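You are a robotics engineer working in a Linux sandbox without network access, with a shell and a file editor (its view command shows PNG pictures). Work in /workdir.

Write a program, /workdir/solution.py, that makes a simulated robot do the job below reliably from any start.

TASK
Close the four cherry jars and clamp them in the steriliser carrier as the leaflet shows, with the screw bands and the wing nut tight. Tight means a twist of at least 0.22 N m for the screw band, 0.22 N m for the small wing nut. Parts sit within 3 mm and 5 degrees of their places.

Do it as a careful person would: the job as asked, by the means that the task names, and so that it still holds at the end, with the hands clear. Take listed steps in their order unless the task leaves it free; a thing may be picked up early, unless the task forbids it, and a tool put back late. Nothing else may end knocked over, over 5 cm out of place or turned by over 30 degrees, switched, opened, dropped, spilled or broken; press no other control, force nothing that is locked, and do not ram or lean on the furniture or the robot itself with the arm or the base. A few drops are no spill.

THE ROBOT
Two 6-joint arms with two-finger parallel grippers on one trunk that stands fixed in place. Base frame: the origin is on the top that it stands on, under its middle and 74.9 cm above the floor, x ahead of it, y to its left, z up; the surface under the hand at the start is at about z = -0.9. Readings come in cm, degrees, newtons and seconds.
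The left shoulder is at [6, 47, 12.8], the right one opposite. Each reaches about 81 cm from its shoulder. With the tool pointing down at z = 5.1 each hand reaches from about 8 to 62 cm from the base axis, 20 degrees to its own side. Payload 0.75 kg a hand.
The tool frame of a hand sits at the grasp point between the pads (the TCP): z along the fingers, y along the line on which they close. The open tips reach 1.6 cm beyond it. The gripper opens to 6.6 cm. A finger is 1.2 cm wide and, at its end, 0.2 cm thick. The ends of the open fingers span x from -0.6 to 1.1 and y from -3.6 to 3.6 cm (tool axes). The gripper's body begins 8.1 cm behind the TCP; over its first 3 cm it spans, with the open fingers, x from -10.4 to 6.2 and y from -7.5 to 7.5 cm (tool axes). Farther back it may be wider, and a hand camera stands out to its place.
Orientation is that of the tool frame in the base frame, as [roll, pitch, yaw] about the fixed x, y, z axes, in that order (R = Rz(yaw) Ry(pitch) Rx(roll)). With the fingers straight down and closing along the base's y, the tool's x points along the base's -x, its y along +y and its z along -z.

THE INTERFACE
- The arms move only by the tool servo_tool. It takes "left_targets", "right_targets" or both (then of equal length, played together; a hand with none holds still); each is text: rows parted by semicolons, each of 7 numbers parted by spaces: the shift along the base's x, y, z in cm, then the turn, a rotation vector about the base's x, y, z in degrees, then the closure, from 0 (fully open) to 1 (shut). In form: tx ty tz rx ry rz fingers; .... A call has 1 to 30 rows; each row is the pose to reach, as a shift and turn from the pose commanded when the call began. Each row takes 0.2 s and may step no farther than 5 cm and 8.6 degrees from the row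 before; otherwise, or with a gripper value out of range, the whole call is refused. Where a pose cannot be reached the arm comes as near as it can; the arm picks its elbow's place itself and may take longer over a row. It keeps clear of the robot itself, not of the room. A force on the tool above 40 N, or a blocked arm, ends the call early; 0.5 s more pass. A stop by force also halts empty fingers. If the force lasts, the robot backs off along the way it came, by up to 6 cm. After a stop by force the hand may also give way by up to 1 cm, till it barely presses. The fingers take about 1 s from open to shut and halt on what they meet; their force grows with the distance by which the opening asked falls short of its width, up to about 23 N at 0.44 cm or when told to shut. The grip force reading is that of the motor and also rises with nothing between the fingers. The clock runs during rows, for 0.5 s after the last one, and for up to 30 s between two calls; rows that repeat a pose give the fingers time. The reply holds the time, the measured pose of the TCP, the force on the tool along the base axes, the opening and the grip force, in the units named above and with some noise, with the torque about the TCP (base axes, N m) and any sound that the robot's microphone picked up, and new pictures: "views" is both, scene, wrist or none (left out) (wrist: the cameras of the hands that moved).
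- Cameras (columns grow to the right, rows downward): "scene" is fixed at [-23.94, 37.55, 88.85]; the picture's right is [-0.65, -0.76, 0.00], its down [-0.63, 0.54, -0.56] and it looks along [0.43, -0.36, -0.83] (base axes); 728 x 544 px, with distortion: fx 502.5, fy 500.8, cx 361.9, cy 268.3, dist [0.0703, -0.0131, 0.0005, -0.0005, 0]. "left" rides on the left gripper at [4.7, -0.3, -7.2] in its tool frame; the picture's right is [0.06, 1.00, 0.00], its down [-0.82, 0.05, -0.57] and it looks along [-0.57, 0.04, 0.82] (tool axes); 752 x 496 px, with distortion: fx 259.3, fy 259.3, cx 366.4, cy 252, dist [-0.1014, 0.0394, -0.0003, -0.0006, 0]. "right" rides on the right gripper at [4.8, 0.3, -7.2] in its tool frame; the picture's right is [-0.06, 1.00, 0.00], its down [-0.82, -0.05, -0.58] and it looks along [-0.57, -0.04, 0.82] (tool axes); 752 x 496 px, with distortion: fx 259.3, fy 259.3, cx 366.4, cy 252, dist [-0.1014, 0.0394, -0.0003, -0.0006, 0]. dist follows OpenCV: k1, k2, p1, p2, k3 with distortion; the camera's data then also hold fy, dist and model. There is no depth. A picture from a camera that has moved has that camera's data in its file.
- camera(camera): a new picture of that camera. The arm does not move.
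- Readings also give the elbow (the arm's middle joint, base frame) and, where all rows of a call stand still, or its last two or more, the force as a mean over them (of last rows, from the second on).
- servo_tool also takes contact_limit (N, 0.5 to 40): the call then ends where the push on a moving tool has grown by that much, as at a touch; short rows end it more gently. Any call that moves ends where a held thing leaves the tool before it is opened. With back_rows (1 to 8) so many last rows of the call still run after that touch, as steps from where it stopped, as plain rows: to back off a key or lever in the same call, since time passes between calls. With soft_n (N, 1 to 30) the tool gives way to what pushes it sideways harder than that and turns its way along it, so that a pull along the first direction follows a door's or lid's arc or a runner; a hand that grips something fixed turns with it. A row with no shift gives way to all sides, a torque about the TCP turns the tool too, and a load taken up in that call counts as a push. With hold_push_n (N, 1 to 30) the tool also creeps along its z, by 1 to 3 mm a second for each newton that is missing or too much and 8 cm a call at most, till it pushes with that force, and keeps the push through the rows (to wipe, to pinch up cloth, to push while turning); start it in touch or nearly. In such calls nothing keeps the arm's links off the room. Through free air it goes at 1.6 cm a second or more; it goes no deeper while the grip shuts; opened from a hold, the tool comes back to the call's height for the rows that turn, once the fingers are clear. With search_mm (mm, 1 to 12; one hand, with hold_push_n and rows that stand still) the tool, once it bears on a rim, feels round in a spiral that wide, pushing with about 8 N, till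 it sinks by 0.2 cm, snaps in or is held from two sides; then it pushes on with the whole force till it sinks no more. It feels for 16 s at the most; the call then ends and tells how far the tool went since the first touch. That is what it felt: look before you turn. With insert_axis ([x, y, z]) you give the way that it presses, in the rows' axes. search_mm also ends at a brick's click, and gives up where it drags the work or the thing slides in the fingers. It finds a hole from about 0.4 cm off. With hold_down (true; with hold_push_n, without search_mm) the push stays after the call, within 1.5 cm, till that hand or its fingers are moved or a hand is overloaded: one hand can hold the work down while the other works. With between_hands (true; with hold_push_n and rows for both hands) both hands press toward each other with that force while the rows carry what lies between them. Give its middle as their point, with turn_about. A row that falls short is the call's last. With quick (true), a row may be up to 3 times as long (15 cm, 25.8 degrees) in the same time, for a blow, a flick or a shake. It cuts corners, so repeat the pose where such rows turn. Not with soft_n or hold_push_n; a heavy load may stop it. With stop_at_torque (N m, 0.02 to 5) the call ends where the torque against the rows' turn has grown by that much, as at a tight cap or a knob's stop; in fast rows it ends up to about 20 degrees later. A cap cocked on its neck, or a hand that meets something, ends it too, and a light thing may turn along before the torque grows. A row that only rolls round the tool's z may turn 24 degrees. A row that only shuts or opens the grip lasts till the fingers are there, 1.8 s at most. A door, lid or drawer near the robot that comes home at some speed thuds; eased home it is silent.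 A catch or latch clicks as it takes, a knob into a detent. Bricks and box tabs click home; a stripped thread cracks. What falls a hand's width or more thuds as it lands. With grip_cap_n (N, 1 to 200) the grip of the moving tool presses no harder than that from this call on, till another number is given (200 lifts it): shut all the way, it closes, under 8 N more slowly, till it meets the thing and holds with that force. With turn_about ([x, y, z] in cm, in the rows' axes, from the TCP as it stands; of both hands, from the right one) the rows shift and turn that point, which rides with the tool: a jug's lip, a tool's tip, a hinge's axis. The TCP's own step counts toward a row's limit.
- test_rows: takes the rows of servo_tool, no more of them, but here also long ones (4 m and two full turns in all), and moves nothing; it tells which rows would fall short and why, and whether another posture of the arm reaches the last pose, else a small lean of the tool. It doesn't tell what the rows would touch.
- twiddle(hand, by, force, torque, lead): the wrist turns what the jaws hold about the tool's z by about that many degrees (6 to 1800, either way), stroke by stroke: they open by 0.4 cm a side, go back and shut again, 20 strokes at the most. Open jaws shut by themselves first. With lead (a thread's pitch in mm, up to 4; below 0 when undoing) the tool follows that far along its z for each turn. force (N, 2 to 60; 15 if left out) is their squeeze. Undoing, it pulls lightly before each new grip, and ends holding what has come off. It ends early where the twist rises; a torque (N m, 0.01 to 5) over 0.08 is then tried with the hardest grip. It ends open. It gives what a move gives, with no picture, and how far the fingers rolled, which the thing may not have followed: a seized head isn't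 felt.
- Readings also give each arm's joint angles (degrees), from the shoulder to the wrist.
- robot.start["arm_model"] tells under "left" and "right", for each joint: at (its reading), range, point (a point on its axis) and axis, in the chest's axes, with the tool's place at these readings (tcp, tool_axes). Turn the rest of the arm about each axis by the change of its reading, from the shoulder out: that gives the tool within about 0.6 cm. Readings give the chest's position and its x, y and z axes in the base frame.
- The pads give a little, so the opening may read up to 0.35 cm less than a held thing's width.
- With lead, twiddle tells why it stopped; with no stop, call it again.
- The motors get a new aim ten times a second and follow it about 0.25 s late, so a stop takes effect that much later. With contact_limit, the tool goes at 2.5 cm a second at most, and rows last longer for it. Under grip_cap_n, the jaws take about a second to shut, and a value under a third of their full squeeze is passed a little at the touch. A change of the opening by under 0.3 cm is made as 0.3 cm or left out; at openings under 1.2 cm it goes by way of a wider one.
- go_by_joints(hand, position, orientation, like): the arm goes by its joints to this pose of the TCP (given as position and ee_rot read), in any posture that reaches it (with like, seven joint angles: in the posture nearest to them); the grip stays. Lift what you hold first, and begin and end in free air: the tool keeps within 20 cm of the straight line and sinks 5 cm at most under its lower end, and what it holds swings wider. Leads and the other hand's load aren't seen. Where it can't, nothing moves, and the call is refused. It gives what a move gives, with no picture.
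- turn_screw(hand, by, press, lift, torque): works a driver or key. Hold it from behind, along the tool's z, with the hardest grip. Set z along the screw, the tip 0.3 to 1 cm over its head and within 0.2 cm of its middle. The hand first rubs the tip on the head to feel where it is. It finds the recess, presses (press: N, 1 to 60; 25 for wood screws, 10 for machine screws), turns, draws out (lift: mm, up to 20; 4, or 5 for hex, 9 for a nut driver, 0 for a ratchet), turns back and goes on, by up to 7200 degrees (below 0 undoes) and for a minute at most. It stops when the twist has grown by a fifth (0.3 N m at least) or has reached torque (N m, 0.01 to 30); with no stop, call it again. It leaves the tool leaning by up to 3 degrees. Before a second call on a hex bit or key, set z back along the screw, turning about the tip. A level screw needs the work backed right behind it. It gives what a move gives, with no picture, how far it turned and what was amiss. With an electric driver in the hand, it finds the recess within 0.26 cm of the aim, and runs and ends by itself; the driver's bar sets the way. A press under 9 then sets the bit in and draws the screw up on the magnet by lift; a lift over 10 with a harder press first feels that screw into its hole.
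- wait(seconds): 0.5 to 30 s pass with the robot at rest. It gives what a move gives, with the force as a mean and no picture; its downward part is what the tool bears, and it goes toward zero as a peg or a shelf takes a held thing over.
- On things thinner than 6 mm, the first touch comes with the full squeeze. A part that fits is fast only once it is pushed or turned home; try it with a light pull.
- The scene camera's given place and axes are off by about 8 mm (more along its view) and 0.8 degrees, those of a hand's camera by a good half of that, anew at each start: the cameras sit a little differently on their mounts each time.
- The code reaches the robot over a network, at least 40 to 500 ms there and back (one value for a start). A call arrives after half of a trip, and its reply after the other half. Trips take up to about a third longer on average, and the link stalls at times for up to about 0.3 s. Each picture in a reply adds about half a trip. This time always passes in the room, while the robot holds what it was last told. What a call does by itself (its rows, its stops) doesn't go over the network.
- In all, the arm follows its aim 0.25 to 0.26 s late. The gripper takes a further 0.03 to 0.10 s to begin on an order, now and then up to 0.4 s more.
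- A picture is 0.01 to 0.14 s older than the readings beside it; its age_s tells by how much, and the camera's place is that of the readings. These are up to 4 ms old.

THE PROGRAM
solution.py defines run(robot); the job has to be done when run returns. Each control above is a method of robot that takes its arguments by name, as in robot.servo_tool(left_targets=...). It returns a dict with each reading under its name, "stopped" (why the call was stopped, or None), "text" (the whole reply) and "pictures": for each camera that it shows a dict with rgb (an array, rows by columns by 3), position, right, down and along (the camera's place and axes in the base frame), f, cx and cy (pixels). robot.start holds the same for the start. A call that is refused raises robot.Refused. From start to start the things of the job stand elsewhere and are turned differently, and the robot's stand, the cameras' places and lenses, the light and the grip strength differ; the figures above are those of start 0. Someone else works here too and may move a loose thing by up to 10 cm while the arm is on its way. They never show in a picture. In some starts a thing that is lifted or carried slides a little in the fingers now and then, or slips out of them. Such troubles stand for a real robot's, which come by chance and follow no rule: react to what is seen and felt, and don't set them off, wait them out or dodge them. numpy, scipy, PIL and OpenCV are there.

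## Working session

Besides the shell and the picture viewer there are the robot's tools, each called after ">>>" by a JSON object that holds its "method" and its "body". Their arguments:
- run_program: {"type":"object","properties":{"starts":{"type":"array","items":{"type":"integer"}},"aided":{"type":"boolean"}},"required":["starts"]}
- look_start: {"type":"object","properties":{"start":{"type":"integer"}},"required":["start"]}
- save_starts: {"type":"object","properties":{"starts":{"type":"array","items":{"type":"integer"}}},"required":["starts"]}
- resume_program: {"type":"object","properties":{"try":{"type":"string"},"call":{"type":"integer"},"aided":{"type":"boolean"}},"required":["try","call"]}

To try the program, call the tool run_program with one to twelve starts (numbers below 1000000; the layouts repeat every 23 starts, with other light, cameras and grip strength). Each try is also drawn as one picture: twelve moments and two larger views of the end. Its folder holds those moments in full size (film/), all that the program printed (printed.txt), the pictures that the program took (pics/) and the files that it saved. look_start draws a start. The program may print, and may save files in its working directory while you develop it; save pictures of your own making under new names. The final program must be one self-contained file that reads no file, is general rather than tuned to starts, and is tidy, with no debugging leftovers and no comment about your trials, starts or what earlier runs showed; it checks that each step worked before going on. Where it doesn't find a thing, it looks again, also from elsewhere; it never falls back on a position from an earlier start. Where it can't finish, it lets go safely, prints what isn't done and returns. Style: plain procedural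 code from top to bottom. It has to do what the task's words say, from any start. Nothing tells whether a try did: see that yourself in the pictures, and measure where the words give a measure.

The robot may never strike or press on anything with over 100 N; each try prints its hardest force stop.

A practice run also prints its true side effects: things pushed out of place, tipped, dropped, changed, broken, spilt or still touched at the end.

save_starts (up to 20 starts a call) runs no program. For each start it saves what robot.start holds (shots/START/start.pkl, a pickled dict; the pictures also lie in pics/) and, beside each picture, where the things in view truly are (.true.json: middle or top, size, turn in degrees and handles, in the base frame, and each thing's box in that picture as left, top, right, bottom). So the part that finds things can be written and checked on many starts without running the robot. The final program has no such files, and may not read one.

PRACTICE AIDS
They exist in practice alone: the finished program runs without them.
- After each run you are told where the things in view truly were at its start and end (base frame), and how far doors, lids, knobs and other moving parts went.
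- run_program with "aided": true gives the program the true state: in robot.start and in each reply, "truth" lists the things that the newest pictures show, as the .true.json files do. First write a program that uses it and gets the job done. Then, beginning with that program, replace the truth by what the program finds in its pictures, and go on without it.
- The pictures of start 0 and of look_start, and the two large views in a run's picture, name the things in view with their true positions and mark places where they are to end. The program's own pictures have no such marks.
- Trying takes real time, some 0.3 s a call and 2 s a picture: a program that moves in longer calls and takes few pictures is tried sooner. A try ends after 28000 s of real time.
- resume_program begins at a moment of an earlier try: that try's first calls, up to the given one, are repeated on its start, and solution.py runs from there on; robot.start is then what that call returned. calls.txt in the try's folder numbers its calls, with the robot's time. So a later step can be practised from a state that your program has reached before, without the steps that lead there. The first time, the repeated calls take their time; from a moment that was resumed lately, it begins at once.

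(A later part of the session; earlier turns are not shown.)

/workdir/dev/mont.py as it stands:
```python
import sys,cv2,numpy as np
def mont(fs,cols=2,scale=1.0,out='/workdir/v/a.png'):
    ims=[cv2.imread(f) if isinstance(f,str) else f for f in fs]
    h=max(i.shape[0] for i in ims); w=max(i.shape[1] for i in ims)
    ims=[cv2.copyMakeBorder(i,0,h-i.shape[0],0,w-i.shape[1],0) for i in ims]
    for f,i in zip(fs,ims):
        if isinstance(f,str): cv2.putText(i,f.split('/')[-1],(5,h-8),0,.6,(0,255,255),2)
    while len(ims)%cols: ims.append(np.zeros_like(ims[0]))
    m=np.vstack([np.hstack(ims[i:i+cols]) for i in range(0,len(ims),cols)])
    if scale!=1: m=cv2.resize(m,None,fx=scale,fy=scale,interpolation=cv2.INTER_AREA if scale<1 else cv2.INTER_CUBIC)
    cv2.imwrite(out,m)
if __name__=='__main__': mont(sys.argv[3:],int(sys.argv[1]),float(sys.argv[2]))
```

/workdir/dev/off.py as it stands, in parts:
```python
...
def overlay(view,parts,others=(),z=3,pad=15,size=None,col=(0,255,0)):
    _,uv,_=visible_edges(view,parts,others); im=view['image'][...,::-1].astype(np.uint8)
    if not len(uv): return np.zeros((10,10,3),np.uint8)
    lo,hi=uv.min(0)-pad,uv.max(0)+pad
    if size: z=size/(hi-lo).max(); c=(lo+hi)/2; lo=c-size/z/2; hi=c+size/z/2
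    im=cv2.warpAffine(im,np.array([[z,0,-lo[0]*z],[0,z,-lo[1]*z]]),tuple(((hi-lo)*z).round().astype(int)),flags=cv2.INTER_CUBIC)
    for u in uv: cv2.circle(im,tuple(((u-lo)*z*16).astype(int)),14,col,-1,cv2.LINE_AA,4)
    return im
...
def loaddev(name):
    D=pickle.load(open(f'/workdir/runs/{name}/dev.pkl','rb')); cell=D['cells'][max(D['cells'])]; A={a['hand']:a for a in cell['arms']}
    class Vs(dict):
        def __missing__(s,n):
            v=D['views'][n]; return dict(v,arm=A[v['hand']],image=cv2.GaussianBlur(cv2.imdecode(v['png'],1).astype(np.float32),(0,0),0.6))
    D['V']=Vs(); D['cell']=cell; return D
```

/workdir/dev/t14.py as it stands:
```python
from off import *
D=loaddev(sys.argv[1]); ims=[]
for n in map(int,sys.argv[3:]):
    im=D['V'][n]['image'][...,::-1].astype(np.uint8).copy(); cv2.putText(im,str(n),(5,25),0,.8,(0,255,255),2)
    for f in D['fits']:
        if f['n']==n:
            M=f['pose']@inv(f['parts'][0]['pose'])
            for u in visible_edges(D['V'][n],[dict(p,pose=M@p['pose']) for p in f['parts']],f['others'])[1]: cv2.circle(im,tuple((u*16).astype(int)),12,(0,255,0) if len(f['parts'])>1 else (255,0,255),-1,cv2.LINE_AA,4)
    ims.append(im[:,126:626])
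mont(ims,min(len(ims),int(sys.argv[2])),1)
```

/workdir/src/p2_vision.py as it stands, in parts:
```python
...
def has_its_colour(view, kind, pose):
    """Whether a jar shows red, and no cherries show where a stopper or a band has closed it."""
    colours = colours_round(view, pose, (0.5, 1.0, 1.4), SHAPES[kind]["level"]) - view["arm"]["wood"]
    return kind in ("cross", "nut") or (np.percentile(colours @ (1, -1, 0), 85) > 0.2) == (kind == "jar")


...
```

```bash
cd /workdir; sed -n '236,283p' runs/045_start36/trace.txt | grep -v 'survey>' | cut -c1-180; sed -n '510,526p' runs/045_start36/trace.txt | cut -c1-180; for s in 39 48 41; do grep 'fit_seated\|INSPECT st\|STAGE' runs/045_start$s/trace.txt | grep -v ' jar ' | cut -c1-170 | head -24; done; cd dev; python3 t14.py 045_start36 3 193 195 197
```

```text
162 t309 PICK True
162 t309 !! STAGE dropstopper0
163 t312   . r travel 11 [25.87 -3.45 11.11] tl [0.2 0.2] q5 -0.3 F [0.8, -0.3, 1.7] Tz 0.08 w 4.77 33.1  
164 t313   . r settle 2 [25.56 -3.45 11.16] tl [-0.2 -0.4] q5 0.1 F [-1.3, -5.7, -2.1] Tz -0.04 w 4.77 32.7  
165 t314   . r settle 2 [25.48 -3.34 11.2 ] tl [-0.6 -0.1] q5 -0.1 F [-1.9, -2.6, -1.8] Tz -0.08 w 4.77 32.6  
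166 t315   . r let_go 1 [25.48 -3.34 11.2 ] tl [-0.6 -0.1] q5 -0.1 F [-1.8, -2.8, -1.0] Tz -0.08 w 4.77 32.8  
167 t316   . r let_go 2 [25.49 -3.27 11.22] tl [-0.4  0.1] q5 -0.1 F [-0.2, -0.6, -0.9] Tz -0.06 w 6.56 0.1  
191 t354 PARTS cpu 7.0 [('leaflet', 59.2, 14.2), ('stopper', 34.6, -13.6), ('stopper', 44.0, -19.4), ('stopper', 52.0, -30.6), ('cross', 41.2, 25.2), ('band', 41.4, -35.8), ('band'
192 t364   . l search_seats>travel 13 [33.37  6.31 13.02] tl [-0.5  0.5] q5 25.7 F [0.9, -1.9, 2.9] Tz 0.04 w 6.59 0.0  
193 t365   . l search_seats>inspect>look 1 [33.37  6.31 13.02] tl [-0.5  0.5] q5 25.7 F [0.8, -1.0, 1.6] Tz 0.09 w 6.59 0.0  
193 t365  fit search_seats>inspect>find_assembly carrier [29.42  1.54 -0.93] yaw 6 d [ 0.05  0.07  0.09 -0.08 -0.17 -0.24] share 0.61 TRUE [29.0, 2.0] -0.8 yaw -84.0 tilt 0
193 t365  fit search_seats>inspect>fit_seated stopper [33.01  6.3   6.05] yaw -84 d [-0.15  0.15 -0.43 -0.41 -0.03 -0.03] share 0.46 TRUE [25.1, -3.0] 6.0 yaw -51.0 tilt 22
193 t365  fit search_seats>inspect>fit_seated stopper [33.18  6.36  6.21] yaw -85 d [ -0.     0.39  -0.27 -22.33 -15.02  -1.1 ] share 0.54 TRUE [25.1, -3.0] 6.0 yaw -51.0 tilt 22
194 t367   . l search_seats>inspect>rise 4 [33.4   6.3  14.52] tl [-0.8  1. ] q5 25.9 F [0.2, -0.6, -2.2] Tz 0.03 w 6.59 0.2  
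195 t368   . l search_seats>inspect>look 1 [33.39  6.29 14.7 ] tl [-0.7  0.8] q5 25.9 F [1.9, -2.7, -1.5] Tz -0.01 w 6.59 0.1  
195 t368  fit search_seats>inspect>find_assembly carrier [29.44  1.51 -0.95] yaw 6 d [ 0.02 -0.03  0.07 -0.09 -0.12 -0.04] share 0.64 TRUE [29.0, 2.0] -0.8 yaw -84.0 tilt 0
195 t368  fit search_seats>inspect>fit_seated stopper [33.06  6.24  5.92] yaw -84 d [-0.13  0.12 -0.54  0.07 -0.14  0.01] share 0.54 TRUE [25.1, -3.0] 6.0 yaw -51.0 tilt 22
195 t368  fit search_seats>inspect>fit_seated stopper [32.98  6.32  5.8 ] yaw -86 d [ -0.22   0.39  -0.65 -43.15   0.5   -1.98] share 0.65 TRUE [25.1, -3.0] 6.0 yaw -51.0 tilt 22
196 t370   . l search_seats>inspect>rise 3 [33.43  6.18 16.76] tl [-0.5  0.4] q5 25.9 F [1.3, -1.5, -3.4] Tz 0.02 w 6.59 0.0  
197 t371   . l search_seats>inspect>look 1 [33.42  6.18 16.78] tl [-0.5  0.4] q5 25.9 F [1.1, -1.7, -3.3] Tz 0.02 w 6.59 0.1  
197 t371  fit search_seats>inspect>find_assembly carrier [29.41  1.51 -0.95] yaw 6 d [-0.03 -0.    0.06 -0.09 -0.1  -0.04] share 0.65 TRUE [29.0, 2.0] -0.8 yaw -84.0 tilt 0
197 t371  fit search_seats>inspect>fit_seated stopper [33.08  6.78  6.19] yaw -84 d [-0.08  0.67 -0.26 -0.02  0.56 -0.03] share 0.53 TRUE [25.1, -3.0] 6.0 yaw -51.0 tilt 22
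197 t371  fit search_seats>inspect>fit_seated stopper [33.21  6.53  5.95] yaw -86 d [  0.03   0.6   -0.5  -25.02 -16.54  -1.67] share 0.67 TRUE [25.1, -3.0] 6.0 yaw -51.0 tilt 22
197 t371 INSPECT stopper None
329 t592   . r insert>dab 8 [25.8  -2.95  9.76] tl [-0.5 -0.5] q5 -1.0 F [0.7, 0.1, 4.7] Tz 0.01 w 4.77 32.7  
329 t592 DAB True
330 t593   . r insert>lower 4 [25.81 -2.95  9.71] tl [-0.4 -0.5] q5 -1.0 F [2.4, 3.5, 9.2] Tz 0.06 w 4.77 32.9  
330 t593 LOWER -0.02
331 t594   . r insert>look_at_held>look 1 [25.81 -2.95  9.71] tl [-0.4 -0.5] q5 -1.0 F [1.2, 1.7, 10.4] Tz 0.12 w 4.77 32.5  
331 t594  fit insert>look_at_held>in_hand stopper [25.7  -3.06  6.56] yaw 66 d [ 0.01  0.02 -0.03  0.18 -0.19 -0.06] share 0.90 TRUE [25.4, -2.6] 6.7 yaw 11.0 tilt 1
331 t594  fit insert>look_at_held>find_assembly carrier [29.36  1.54 -0.91] yaw 7 d [-0.02  0.01  0.1  -0.16  0.12  0.1 ] share 0.65 TRUE [29.0, 2.0] -0.8 yaw -84.0 tilt 0
331 t594 INSERT True
332 t596   . r let_go 1 [25.8  -2.95  9.71] tl [-0.4 -0.5] q5 -1.0 F [2.5, 2.9, 5.7] Tz 0.01 w 4.77 32.4  
333 t597   . r let_go 2 [25.83 -2.96  9.72] tl [-0.3 -0.5] q5 -1.0 F [1.4, 1.9, 1.1] Tz -0.03 w 6.56 0.1  
334 t599   . r rise 5 [25.8  -3.05 12.74] tl [-0.5 -1.2] q5 -1.0 F [1.3, 1.3, -3.0] Tz 0.06 w 6.56 0.0  
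335 t600   . r inspect>look 1 [25.8  -3.05 12.74] tl [-0.5 -1.2] q5 -1.0 F [0.2, 0.2, -2.8] Tz 0.08 w 6.56 0.0  
335 t600  fit inspect>find_assembly carrier [29.34  1.53 -0.91] yaw 6 d [-0.01 -0.01  0.11 -0.1   0.07 -0.47] share 0.67 TRUE [29.0, 2.0] -0.8 yaw -84.0 tilt 0
335 t600  fit inspect>fit_seated stopper [25.71 -3.05  6.53] yaw 66 d [ 0.09  0.03  0.02  0.32 -0.11 -0.01] share 0.88 TRUE [25.4, -2.6] 6.7 yaw 11.0 tilt 1
335 t600 INSPECT stopper (array([-4.11, -4.18,  7.42]), array([ 0.09,  0.02,  0.02,  0.3 , -0.15, -0.01]))
335 t600 ROUTE stopper [ 44.  -19.4] merit 2.91 cpu 2.5 right to [33.97 -2.21] lean 0 [0.24 0.59 0.43 0.13 0.22 0.3 ]
336 t605   . r pick>travel 8 [ 44.21 -18.93  14.99] tl [0.1 0. ] q5 5.5 F [2.0, 2.2, 1.3] Tz 0.05 w 6.56 0.0  
168 t308 !! STAGE dropstopper0
198 t361  fit search_seats>inspect>fit_seated stopper [24.67  1.57  6.51] yaw -65 d [-0.32  0.22 -0.35  0.01  0.02  0.01] share 0.42 TRUE [24.0, -7.3] 6.6 yaw 150.0 tilt 
198 t361  fit search_seats>inspect>fit_seated stopper [24.55  1.79  6.3 ] yaw -61 d [ -0.51   0.61  -0.56 -39.94   5.99   2.08] share 0.58 TRUE [24.0, -7.3] 6.6 yaw 150.0
200 t364  fit search_seats>inspect>fit_seated stopper [24.92  1.48  6.31] yaw -65 d [-0.05  0.17 -0.56 -0.21  0.09  0.01] share 0.56 TRUE [24.0, -7.3] 6.6 yaw 150.0 tilt 
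200 t364  fit search_seats>inspect>fit_seated stopper [24.56  1.72  6.42] yaw -61 d [ -0.49   0.58  -0.44 -35.56   3.21   2.29] share 0.64 TRUE [24.0, -7.3] 6.6 yaw 150.0
202 t366  fit search_seats>inspect>fit_seated stopper [24.66  2.    6.61] yaw -65 d [-0.33  0.68 -0.24 -0.01 -0.55  0.01] share 0.45 TRUE [24.0, -7.3] 6.6 yaw 150.0 tilt 
202 t366  fit search_seats>inspect>fit_seated stopper [25.02  1.98  6.78] yaw -65 d [ -0.04   0.83  -0.07 -14.33 -33.79   0.8 ] share 0.70 TRUE [24.0, -7.3] 6.6 yaw 150.0
202 t366 INSPECT stopper None
205 t374  fit search_seats>inspect>fit_seated stopper [24.44 -7.19  6.88] yaw 70 d [ 0.16 -0.09 -0.01 -0.54 -0.31  0.  ] share 0.50 TRUE [24.0, -7.3] 6.6 yaw 150.0 tilt 1
205 t374  fit search_seats>inspect>fit_seated stopper [24.48 -7.42  7.07] yaw 70 d [ 0.15 -0.48  0.18  2.25 -9.13  0.98] share 0.89 TRUE [24.0, -7.3] 6.6 yaw 150.0 tilt 1
205 t374 INSPECT stopper (array([-4.5 ,  3.96,  7.58]), array([-0.3 , -0.24,  0.18, -5.87,  8.61,  0.17]))
153 t281 !! STAGE dropstopper0
183 t333  fit search_seats>inspect>fit_seated stopper [34.7   9.81  6.11] yaw -87 d [-0.08  0.24 -0.33 -0.66 -0.06 -0.04] share 0.48 TRUE [27.0, 0.4] 6.2 yaw -177.0 tilt 
183 t333  fit search_seats>inspect>fit_seated stopper [34.92 10.09  6.21] yaw -88 d [  0.13   0.7   -0.23 -25.26 -19.31  -0.94] share 0.59 TRUE [27.0, 0.4] 6.2 yaw -177.0
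185 t336  fit search_seats>inspect>fit_seated stopper [34.71  9.79  6.03] yaw -87 d [-0.07  0.22 -0.39 -0.73 -0.13 -0.02] share 0.61 TRUE [27.0, 0.4] 6.2 yaw -177.0 tilt 
185 t336  fit search_seats>inspect>fit_seated stopper [34.81  9.95  5.85] yaw -85 d [  0.01   0.55  -0.57 -42.19  -7.76   2.19] share 0.63 TRUE [27.0, 0.4] 6.2 yaw -177.0
187 t338  fit search_seats>inspect>fit_seated stopper [34.72  9.78  6.06] yaw -87 d [-0.08  0.21 -0.35 -0.28 -0.01 -0.01] share 0.61 TRUE [27.0, 0.4] 6.2 yaw -177.0 tilt 
187 t338  fit search_seats>inspect>fit_seated stopper [34.83  9.95  6.14] yaw -85 d [  0.01   0.56  -0.27 -40.72  -8.18   2.46] share 0.73 TRUE [27.0, 0.4] 6.2 yaw -177.0
187 t338 INSPECT stopper None
189 t341  fit search_seats>inspect>fit_seated stopper [26.37  9.25  5.89] yaw -57 d [-0.06  0.17 -0.56 -0.34 -0.49  0.02] share 0.50 TRUE [27.0, 0.4] 6.2 yaw -177.0 tilt 
189 t341  fit search_seats>inspect>fit_seated stopper [26.11  9.36  5.94] yaw -57 d [ -0.42   0.43  -0.51 -21.77  -0.66   0.43] share 0.62 TRUE [27.0, 0.4] 6.2 yaw -177.0
191 t344  fit search_seats>inspect>fit_seated stopper [26.38  9.28  6.05] yaw -57 d [-0.05  0.19 -0.37 -0.41 -0.01 -0.02] share 0.56 TRUE [27.0, 0.4] 6.2 yaw -177.0 tilt 
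191 t344  fit search_seats>inspect>fit_seated stopper [26.06  9.5   5.84] yaw -56 d [ -0.47   0.56  -0.58 -24.85  -4.25   1.23] share 0.65 TRUE [27.0, 0.4] 6.2 yaw -177.0
193 t347  fit search_seats>inspect>fit_seated stopper [26.05  9.68  6.21] yaw -57 d [-0.37  0.6  -0.21 -0.15 -0.95 -0.  ] share 0.52 TRUE [27.0, 0.4] 6.2 yaw -177.0 tilt 
193 t347  fit search_seats>inspect>fit_seated stopper [26.06  9.41  6.13] yaw -54 d [ -0.46   0.48  -0.29 -29.11  -4.23   1.87] share 0.71 TRUE [27.0, 0.4] 6.2 yaw -177.0
193 t347 INSPECT stopper None
196 t355  fit search_seats>inspect>fit_seated stopper [26.82  0.51  6.69] yaw 63 d [-0.03 -0.21  0.17  0.5  -0.8   0.03] share 0.70 TRUE [27.0, 0.4] 6.2 yaw -177.0 tilt 1
196 t355  fit search_seats>inspect>fit_seated stopper [26.76  0.22  6.76] yaw 62 d [-0.16 -0.66  0.24 -2.26 -3.35 -0.91] share 0.82 TRUE [27.0, 0.4] 6.2 yaw -177.0 tilt 1
196 t355 INSPECT stopper (array([-4.31, -4.69,  7.64]), array([ -0.11,  -0.49,   0.24, -12.79,   2.88,  -1.34]))
155 t276 !! STAGE dropstopper0
187 t330  fit search_seats>inspect>fit_seated stopper [27.46  9.09  6.55] yaw -61 d [-0.15  0.21 -0.36 -0.35  0.09 -0.02] share 0.55 TRUE [27.4, 0.3] 7.0 yaw -150.0 tilt 
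187 t330  fit search_seats>inspect>fit_seated stopper [27.15  9.26  6.63] yaw -57 d [ -0.55   0.53  -0.27 -39.47   2.81   2.18] share 0.61 TRUE [27.4, 0.3] 7.0 yaw -150.0
189 t332  fit search_seats>inspect>fit_seated stopper [27.5   9.08  6.33] yaw -61 d [-0.07  0.19 -0.56  0.04 -0.37  0.02] share 0.68 TRUE [27.4, 0.3] 7.0 yaw -150.0 tilt 
189 t332  fit search_seats>inspect>fit_seated stopper [27.56  9.2   6.34] yaw -61 d [ -0.1    0.46  -0.55  -3.85 -10.6   -1.36] share 0.63 TRUE [27.4, 0.3] 7.0 yaw -150.0
191 t335  fit search_seats>inspect>fit_seated stopper [27.43  9.08  6.72] yaw -61 d [-0.15  0.23 -0.18 -0.1   0.32  0.02] share 0.55 TRUE [27.4, 0.3] 7.0 yaw -150.0 tilt 
191 t335  fit search_seats>inspect>fit_seated stopper [27.14  9.26  6.54] yaw -59 d [ -0.52   0.57  -0.36 -29.57   0.66   1.18] share 0.72 TRUE [27.4, 0.3] 7.0 yaw -150.0
191 t335 INSPECT stopper None
194 t343  fit search_seats>inspect>fit_seated stopper [27.44  0.37  6.88] yaw 58 d [ 0.05 -0.13 -0.05  1.23 -0.19 -0.05] share 0.92 TRUE [27.4, 0.3] 7.0 yaw -150.0 tilt 2
194 t343 INSPECT stopper (array([-4.33,  4.15,  7.35]), array([-0.13, -0.05, -0.05, -0.16, -1.23, -0.05]))
197 t351  fit search_seats>inspect>fit_seated stopper [35.75  0.8   6.81] yaw -46 d [-0.11  0.46 -0.14 -0.23  0.12  0.05] share 0.40 TRUE [27.4, 0.3] 7.0 yaw -150.0 tilt 
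197 t351  fit search_seats>inspect>fit_seated stopper [35.53  0.53  6.83] yaw -42 d [ -0.46   0.32  -0.13 -42.34  -5.9    1.79] share 0.57 TRUE [27.4, 0.3] 7.0 yaw -150.0
199 t353  fit search_seats>inspect>fit_seated stopper [35.64  0.53  6.69] yaw -46 d [-0.21  0.18 -0.28 -0.03 -0.1  -0.02] share 0.43 TRUE [27.4, 0.3] 7.0 yaw -150.0 tilt 
199 t353  fit search_seats>inspect>fit_seated stopper [35.51  0.53  6.95] yaw -42 d [ -0.46   0.31  -0.01 -41.69  -5.46   1.55] share 0.65 TRUE [27.4, 0.3] 7.0 yaw -150.0
201 t356  fit search_seats>inspect>fit_seated stopper [35.75  0.52  6.49] yaw -46 d [-0.1   0.2  -0.44 -0.32 -0.05 -0.01] share 0.54 TRUE [27.4, 0.3] 7.0 yaw -150.0 tilt 
201 t356  fit search_seats>inspect>fit_seated stopper [35.71  0.66  6.26] yaw -44 d [ -0.26   0.47  -0.68 -26.4  -33.62   2.39] share 0.70 TRUE [27.4, 0.3] 7.0 yaw -150.0
201 t356 INSPECT stopper None
203 t360  fit search_seats>inspect>fit_seated stopper [35.97  8.89  6.7 ] yaw -91 d [-0.04  0.06 -0.21  0.24  0.21 -0.01] share 0.50 TRUE [27.4, 0.3] 7.0 yaw -150.0 tilt 
203 t360  fit search_seats>inspect>fit_seated stopper [36.3   9.07  7.12] yaw -91 d [  0.29   0.42   0.21 -26.45 -23.36   0.01] share 0.61 TRUE [27.4, 0.3] 7.0 yaw -150.0
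205 t362  fit search_seats>inspect>fit_seated stopper [36.01  9.22  6.8 ] yaw -91 d [ 0.01  0.41 -0.1   0.01  0.02 -0.01] share 0.41 TRUE [27.4, 0.3] 7.0 yaw -150.0 tilt 
205 t362  fit search_seats>inspect>fit_seated stopper [36.07  8.85  6.34] yaw -91 d [ 0.08  0.22 -0.56 -9.55  1.89 -0.08] share 0.65 TRUE [27.4, 0.3] 7.0 yaw -150.0 tilt 
207 t365  fit search_seats>inspect>fit_seated stopper [36.05  9.27  6.37] yaw -91 d [ 0.05  0.46 -0.53 -0.82  0.45  0.17] share 0.42 TRUE [27.4, 0.3] 7.0 yaw -150.0 tilt 
207 t365  fit search_seats>inspect>fit_seated stopper [36.23  9.24  6.65] yaw -91 d [  0.24   0.6   -0.26 -22.36 -16.27   0.04] share 0.68 TRUE [27.4, 0.3] 7.0 yaw -150.0
207 t365 INSPECT stopper None
```

View /workdir/v/a.png

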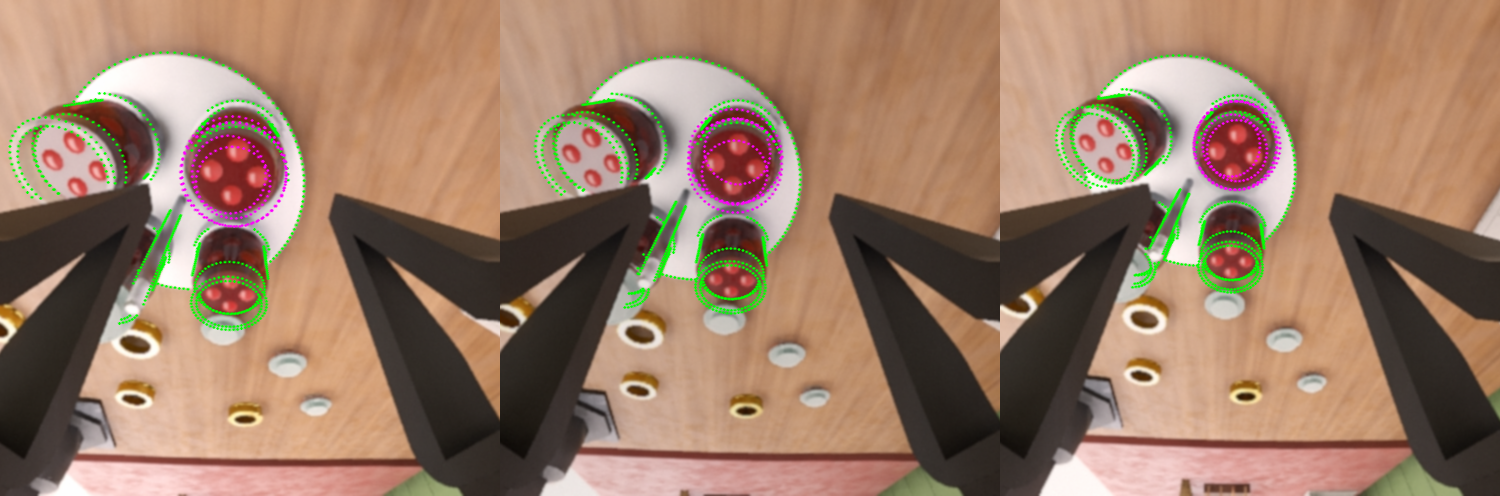

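```bash
cd /workdir; sed -n '284,332p' runs/045_start36/trace.txt | grep 'fit_seated stopper \[2[45].* -[23]' | cut -c1-190; sed -n '345,358p' runs/045_start36/trace.txt | cut -c1-190; cd dev; N=$(sed -n '284,332p' ../runs/045_start36/trace.txt | grep 'fit_seated stopper \[2[45]\.[0-9 ]* -[23]' | cut -d' ' -f1 | uniq | tr '\n' ' '); echo $N; python3 - $N <<'E'
from off import *
D=loaddev('045_start36'); ims=[]
for n in map(int,sys.argv[1:]):
    v=D['V'][n]; f=[f for f in D['fits'] if f['n']==n][-1]; ims.append(overlay(v,[dict(kind='stopper',pose=f['pose'])],f['others'],size=400,pad=25)); print(f['share'],has_its_colour(v,'stopper',f['pose']))
mont(ims,3,1)
E
```

```text
199 t375  fit search_seats>inspect>fit_seated stopper [24.65  5.66  6.11] yaw -69 d [-0.14  0.35 -0.29 -0.34  0.06 -0.02] share 0.39 TRUE [25.1, -3.0] 6.0 yaw -51.0 tilt 22
199 t375  fit search_seats>inspect>fit_seated stopper [24.48  5.55  6.25] yaw -63 d [ -0.37   0.41  -0.14 -42.02   7.91   3.08] share 0.56 TRUE [25.1, -3.0] 6.0 yaw -51.0 tilt 22
201 t378  fit search_seats>inspect>fit_seated stopper [24.41  5.83  6.06] yaw -69 d [-0.39  0.58 -0.37  0.14 -0.09  0.02] share 0.52 TRUE [25.1, -3.0] 6.0 yaw -51.0 tilt 22
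201 t378  fit search_seats>inspect>fit_seated stopper [24.44  5.55  5.7 ] yaw -67 d [ -0.42   0.46  -0.72 -30.99   3.66   1.8 ] share 0.64 TRUE [25.1, -3.0] 6.0 yaw -51.0 tilt 22
203 t381  fit search_seats>inspect>fit_seated stopper [24.53  5.83  5.98] yaw -69 d [-0.24  0.58 -0.43 -0.97 -0.94 -0.09] share 0.59 TRUE [25.1, -3.0] 6.0 yaw -51.0 tilt 22
203 t381  fit search_seats>inspect>fit_seated stopper [24.44  5.75  5.96] yaw -68 d [ -0.4    0.68  -0.46 -16.62   4.52   1.45] share 0.67 TRUE [25.1, -3.0] 6.0 yaw -51.0 tilt 22
206 t389  fit search_seats>inspect>fit_seated stopper [25.53 -3.34  6.5 ] yaw 66 d [-0.12 -0.22 -0.03 -0.05  0.07  0.01] share 0.56 TRUE [25.1, -3.0] 6.0 yaw -51.0 tilt 22
206 t389  fit search_seats>inspect>fit_seated stopper [25.28 -3.58  6.57] yaw 68 d [-0.45 -0.62  0.04  0.97  6.77  0.44] share 0.63 TRUE [25.1, -3.0] 6.0 yaw -51.0 tilt 22
208 t392  fit search_seats>inspect>fit_seated stopper [25.47 -3.34  6.65] yaw 66 d [-0.15 -0.23  0.1   0.27  0.21 -0.01] share 0.65 TRUE [25.1, -3.0] 6.0 yaw -51.0 tilt 22
208 t392  fit search_seats>inspect>fit_seated stopper [25.23 -3.69  6.72] yaw 66 d [-0.46 -0.74  0.16 -3.32  5.92 -1.31] share 0.69 TRUE [25.1, -3.0] 6.0 yaw -51.0 tilt 22
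210 t395  fit search_seats>inspect>fit_seated stopper [25.51 -3.34  6.63] yaw 66 d [-0.13 -0.24  0.12  0.11 -0.12 -0.  ] share 0.67 TRUE [25.1, -3.0] 6.0 yaw -51.0 tilt 22
210 t395  fit search_seats>inspect>fit_seated stopper [25.28 -3.69  6.78] yaw 66 d [-0.43 -0.75  0.27 -3.18  3.82 -0.71] share 0.73 TRUE [25.1, -3.0] 6.0 yaw -51.0 tilt 22
225 t420   . r pick>rise 4 [ 34.72 -13.61   3.62] tl [-0.1 -0.4] q5 4.3 F [0.0, 0.3, -4.1] Tz 0.06 w 4.82 33.4  
226 t421   . r pick>look 1 [ 34.72 -13.61   3.62] tl [-0.1 -0.4] q5 4.3 F [0.0, -0.6, -3.3] Tz 0.06 w 4.82 33.0  
226 t421 PICK True
227 t424   . r travel 9 [26.28 -3.02 12.01] tl [0.1 0.5] q5 -0.1 F [1.2, 2.3, 8.6] Tz -0.03 w 4.82 32.8  
228 t425   . r insert>look_at_held>look 1 [26.28 -3.01 12.  ] tl [0.  0.5] q5 -0.1 F [2.5, 2.3, 7.5] Tz 0.0 w 4.82 32.9  
228 t425  fit insert>look_at_held>in_hand stopper [26.08 -3.3   9.04] yaw 65 d [-0.09 -0.09  0.15 -5.79  2.63  0.19] share 0.84 TRUE [25.8, -2.7] 8.8 yaw -43.0 tilt 6
228 t425  fit insert>look_at_held>find_assembly carrier [29.38  1.51 -0.91] yaw 6 d [-0.   -0.01  0.1  -0.04 -0.06  0.16] share 0.68 TRUE [29.0, 2.0] -0.8 yaw -84.0 tilt 0
229 t426   . r insert>dab>settle 2 [26.19 -3.01 11.61] tl [3.2 6.4] q5 0.4 F [4.2, 4.6, 6.4] Tz 0.06 w 4.82 33.1  
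230 t427   . r insert>dab>settle 2 [26.17 -2.98 11.59] tl [3.4 6.5] q5 0.3 F [1.6, -2.7, 12.6] Tz -0.06 w 4.82 33.4  
231 t428   . r insert>dab>settle 2 [26.14 -2.97 11.57] tl [3.3 6.6] q5 0.3 F [2.7, -2.3, 15.8] Tz 0.0 w 4.82 33.1  
232 t430   . r insert>dab>settle 2 [26.08 -2.94 11.55] tl [3.1 6.5] q5 0.4 F [3.7, -0.6, 19.8] Tz 0.12 w 4.82 32.9  
233 t431   . r insert>dab>settle 2 [26.09 -2.91 11.53] tl [3.2 6.6] q5 0.5 F [5.7, 2.3, 24.3] Tz -0.07 w 4.82 32.3  
234 t432   . r insert>dab>settle 2 [26.04 -2.91 11.53] tl [3.  6.6] q5 0.1 F [4.6, -1.5, 25.7] Tz -0.04 w 4.82 32.5  
235 t433   . r insert>dab>settle 2 [26.04 -2.9  11.51] tl [3.  6.6] q5 0.2 F [5.9, -0.3, 29.0] Tz 0.1 w 4.82 33.3  
206 208 210
0.6293103448275862 True
0.6896551724137931 True
0.7264957264957265 True
```

View /workdir/v/a.png

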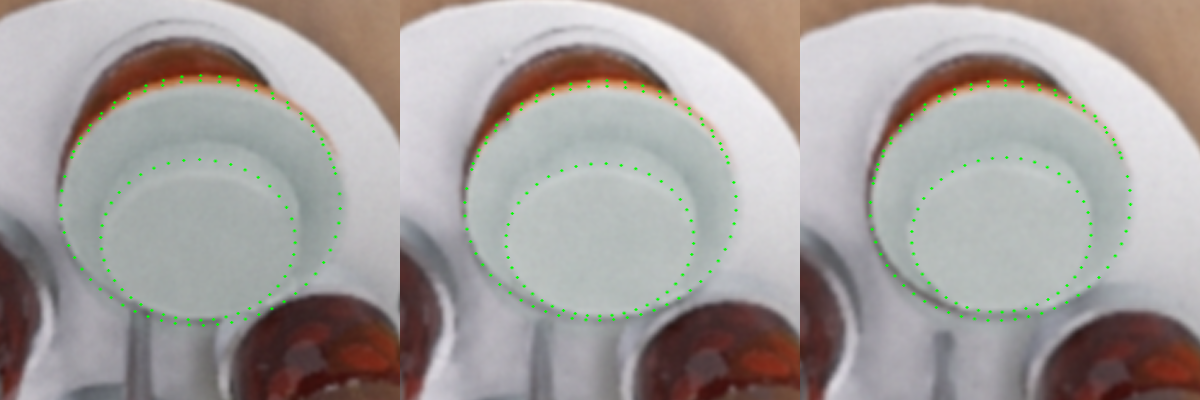

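```bash
cd /workdir; ls; cat dev/build.sh; wc -l src/*.py; cat dev/harness.py; cat dev/x_seat3.py
```

```text
__pycache__
dev
pics
runs
shots
solution.py
src
src_027
src_029
src_032
src_042
src_044
start0
v
#!/bin/bash
# build.sh [clean | RESUME-tuple] [extra python]
cd /workdir
if [ "$1" = clean ]; then cat src/p[1-4]*.py > solution.py
else (cat src/p[1-4]*.py dev/harness.py; echo "RESUME = ${1:-None}"; echo "$2") > solution.py; fi
python3 -m py_compile solution.py && python3 -c "exec(open('solution.py').read())"
  109 src/p1_geometry.py
  387 src/p2_vision.py
  241 src/p3_motion.py
  642 src/p4_task.py
 1379 total


# ================= development harness =================
import pickle, sys, time, traceback, copy
np.set_printoptions(precision=2, suppress=True, linewidth=220, legacy='1.25')
DEV = dict(n=0, fits=[], truth={}, out=None, cell=None, clock=0, views={})
def say(*a): print(DEV['n'], 't%.0f' % DEV['clock'], *a, file=DEV['out'], flush=True)
def stack(): return '>'.join([f.name for f in traceback.extract_stack() if f.name in OWN and f.name not in ('run','fit_all','play','move','move_freely','fit','install','head_for','relax')][-3:])
def strip(arm): return {k: v for k, v in arm.items() if k not in ('robot', 'reply')}
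class Tap:
    def __init__(s, r): s.r = r; s.start = r.start; s.Refused = r.Refused
    def test_rows(s, **k): DEV['n'] += 1; return s.r.test_rows(**k)
    def servo_tool(s, **k):
        r = s.r.servo_tool(**k); DEV['n'] += 1; DEV['clock'] = r['clock']; h = 'left' if 'left_targets' in k else 'right'; c = DEV['cell']
        arm = [a for a in c['arms'] if a['hand'] == h][0]; q = inverse(h, read_tool(r, h)); T = true_tool(arm, q)
        C = DEV.setdefault('C', {}).setdefault(h, read_tool(s.start, h)); row = np.array(k[h + '_targets'].split(';')[-1].split(), float); C = DEV['C'][h] = moved(C, row[:3], row[3:6])
        DEV.setdefault('log', []).append((DEV['n'], h, stack(), q, inverse(h, C), np.r_[r[h + '_wrist_force'], r[h + '_wrist_torque']], row))
        ex = {a: b for a, b in r.items() if not any(x in a for x in ('position','ee_rot','wrist_','grip_width','finger_force','joint','elbow','chest','clock','text','pictures','truth','stopped','mean force','arm_model','so far'))}
        say('  .', h[0], stack(), k[h + '_targets'].count(';') + 1, T[:3, 3] - Z * c['table'], 'tl', np.degrees(T[:2, 2]).round(1), 'q5 %.1f' % q[5], 'F', r[h + '_wrist_force'], 'Tz', r[h + '_wrist_torque'][2], 'w', r[h + '_grip_width'], r[h + '_finger_force'], r['stopped'] or '', ex or '')
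        if r['stopped'] and 'torque' not in r['stopped'] or ex: say('!!', stack(), r['stopped'], ex)
        if r['pictures']: DEV['truth'] = r.get('truth', []); DEV['rgb'] = r['pictures'][h]['rgb']
        return r
OWN = {k for k, v in list(globals().items()) if getattr(v, '__code__', None) and v.__globals__ is globals()} - {'say', 'stack'}
def tap(name, after):
    f = globals()[name]
    def g(*a, **k):
        t = time.process_time(); r = f(*a, **k); DEV['dt'] = time.process_time() - t; after(r, *a, **k); return r
    globals()[name] = g
def after_view(v, arm, reply):
    v['n'] = DEV['n']; v['truth'] = DEV['truth']
    DEV['views'][v['n']] = dict({k: x for k, x in v.items() if k not in ('image', 'arm')}, hand=arm['hand'], png=cv2.imencode('.png', DEV['rgb'])[1])
def after_fit(r, view, parts, spread, others=(), **k):
    if 'sight_carrier' in stack() or 'best_fit' in stack(): return
    kind = parts[0]['kind']; t = [t for t in view['truth'] if kind in t['name']]; s = ''
    if t:
        t = min(t, key=lambda t: norm(t['centre'] - r[0][:3, 3])); s = 'TRUE %s %s yaw %s tilt %s' % (t['centre'][:2], t['foot_top_z'][0], t['yaw'], t['tilt'])
    say(' fit', stack(), kind, r[0][:3, 3], 'yaw %.0f' % bearing(r[0][:, 0]), 'd', difference(r[0], parts[0]['pose']), 'share %.2f' % r[1], s)
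    DEV['fits'].append(dict(n=view['n'], parts=copy.deepcopy(parts), spread=spread, others=copy.deepcopy(list(others)), k=k, pose=r[0], share=r[1], where=stack()))
def snapshot(cell):
    DEV.setdefault('cells', {})[DEV['n']] = copy.deepcopy(dict(cell, arms=[strip(a) for a in cell['arms']]))
def after_route(r, cell, kind, seats):
    snapshot(cell); rt = r[2]
    say('ROUTE', kind, r[0]['pose'][:2, 3], 'merit %.2f' % rt['merit'], 'cpu %.1f' % DEV['dt'], *([rt['arm']['hand'], 'to', rt['to'][:2, 3], 'lean %.0f' % np.degrees(np.arccos(-rt['grip'][2, 2].clip(-1, 1)))] + [rt['arm']['slack']] if 'arm' in rt else []))
tap('play', lambda *a, **k: snapshot(DEV['cell'])); tap('move_freely', lambda *a, **k: snapshot(DEV['cell']))
tap('best_fit', lambda r, view, kind, guesses, spread, others=(), favour=0, **k: after_fit(r, view, [dict(kind=kind, pose=guesses[0])], spread, others, **k)); tap('sits_on', lambda r, kind, seen, seat: r or say('!! askew', stack(), difference(seen, seat))); tap('plan_righting', lambda r, cell, pose: say('RIGHTING', pose[:3, 3], r and (r['way'], r['merit'], r['to'][:2, 3])))
tap('make_view', after_view); tap('fit', after_fit); tap('choose_route', after_route)
tap('list_parts', lambda r, cell, views: say('PARTS cpu %.1f' % DEV['dt'], [(p['kind'], *p['pose'][:2, 3].round(1).tolist()) for p in cell['loose']]))
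tap('calibrate', lambda r, arms, *a: say('CAL cpu %.1f' % DEV['dt'], None if r is None else r[:3, 3], *[a['errors'].round(1) for a in arms]))
for nm in ('pick', 'insert', 'lower', 'tighten', 'dab', 'run_down'): tap(nm, lambda r, *a, nm=nm, **k: say(nm.upper(), "%.2f" % r if isinstance(r, float) else r))
tap('inspect', lambda r, cell, arm, kind, seat, *a, **k: say('INSPECT', kind, None if r is None else (r[:3, 3], difference(r, seat))))
tap('settle', lambda r, *a, **k: r or say('!! settle failed', stack()))
real_run, real_bearings, real_fit_all = run, get_bearings, fit_all
def get_bearings(cell):
    DEV['cell'] = cell
    if not RESUME: return real_bearings(cell)
    cs = pickle.load(open('/workdir/runs/%s/dev.pkl' % RESUME[0], 'rb'))['cells']; old = cs[max(n for n in cs if n <= RESUME[1])]; DEV['n'] = RESUME[1]
    for a, b in zip(cell['arms'], old.pop('arms')): a.update({k: v for k, v in b.items() if RESUME[1] in cs or k not in ('aim', 'joints', 'closure', 'command')})
    cell.update(old)
def run(robot):
    DEV['out'] = open('trace.txt', 'w'); t = Tap(robot)
    if RESUME: t.start = dict(robot.start, pictures=pickle.load(open('/workdir/shots/0/start.pkl', 'rb'))['pictures'])
    try: real_run(t)
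    except BaseException: say(traceback.format_exc()); print(traceback.format_exc()[-600:])
    finally:
        snapshot(DEV['cell']); pickle.dump({k: DEV[k] for k in ('fits', 'views', 'cells', 'log')}, open('dev.pkl', 'wb'))
real_install = install
def once(key):
    if key in DEV: return False
    DEV[key] = 1; say("!! STAGE", key); return True
def count(kind): return sum(p["kind"] == kind for p in DEV["cell"]["placed"])
tap('plan_righting', lambda r, cell, kind, pose: say('RIGHTING', kind, 'tilt %.0f' % tilt(pose), r and (r['way'], r['merit'])))
def install(cell, route):
    arm, grip, kind = route["arm"], route["grip"], route["part"]["kind"]
    if kind in ("stopper", "band") and count(kind) in (0, 1, 3) and once("drop%s%d" % (kind, count(kind))):
        goal = moved(route["to"] @ grip, Z * (GRIPS[kind]["depth"] + 1.2) + 0.45 * direction(DEV['n'] * 77.0))
        travel(cell, arm, goal, grip[2, 3]); settle(arm, goal)
        let_go(arm); return False
    return real_install(cell, route)
```

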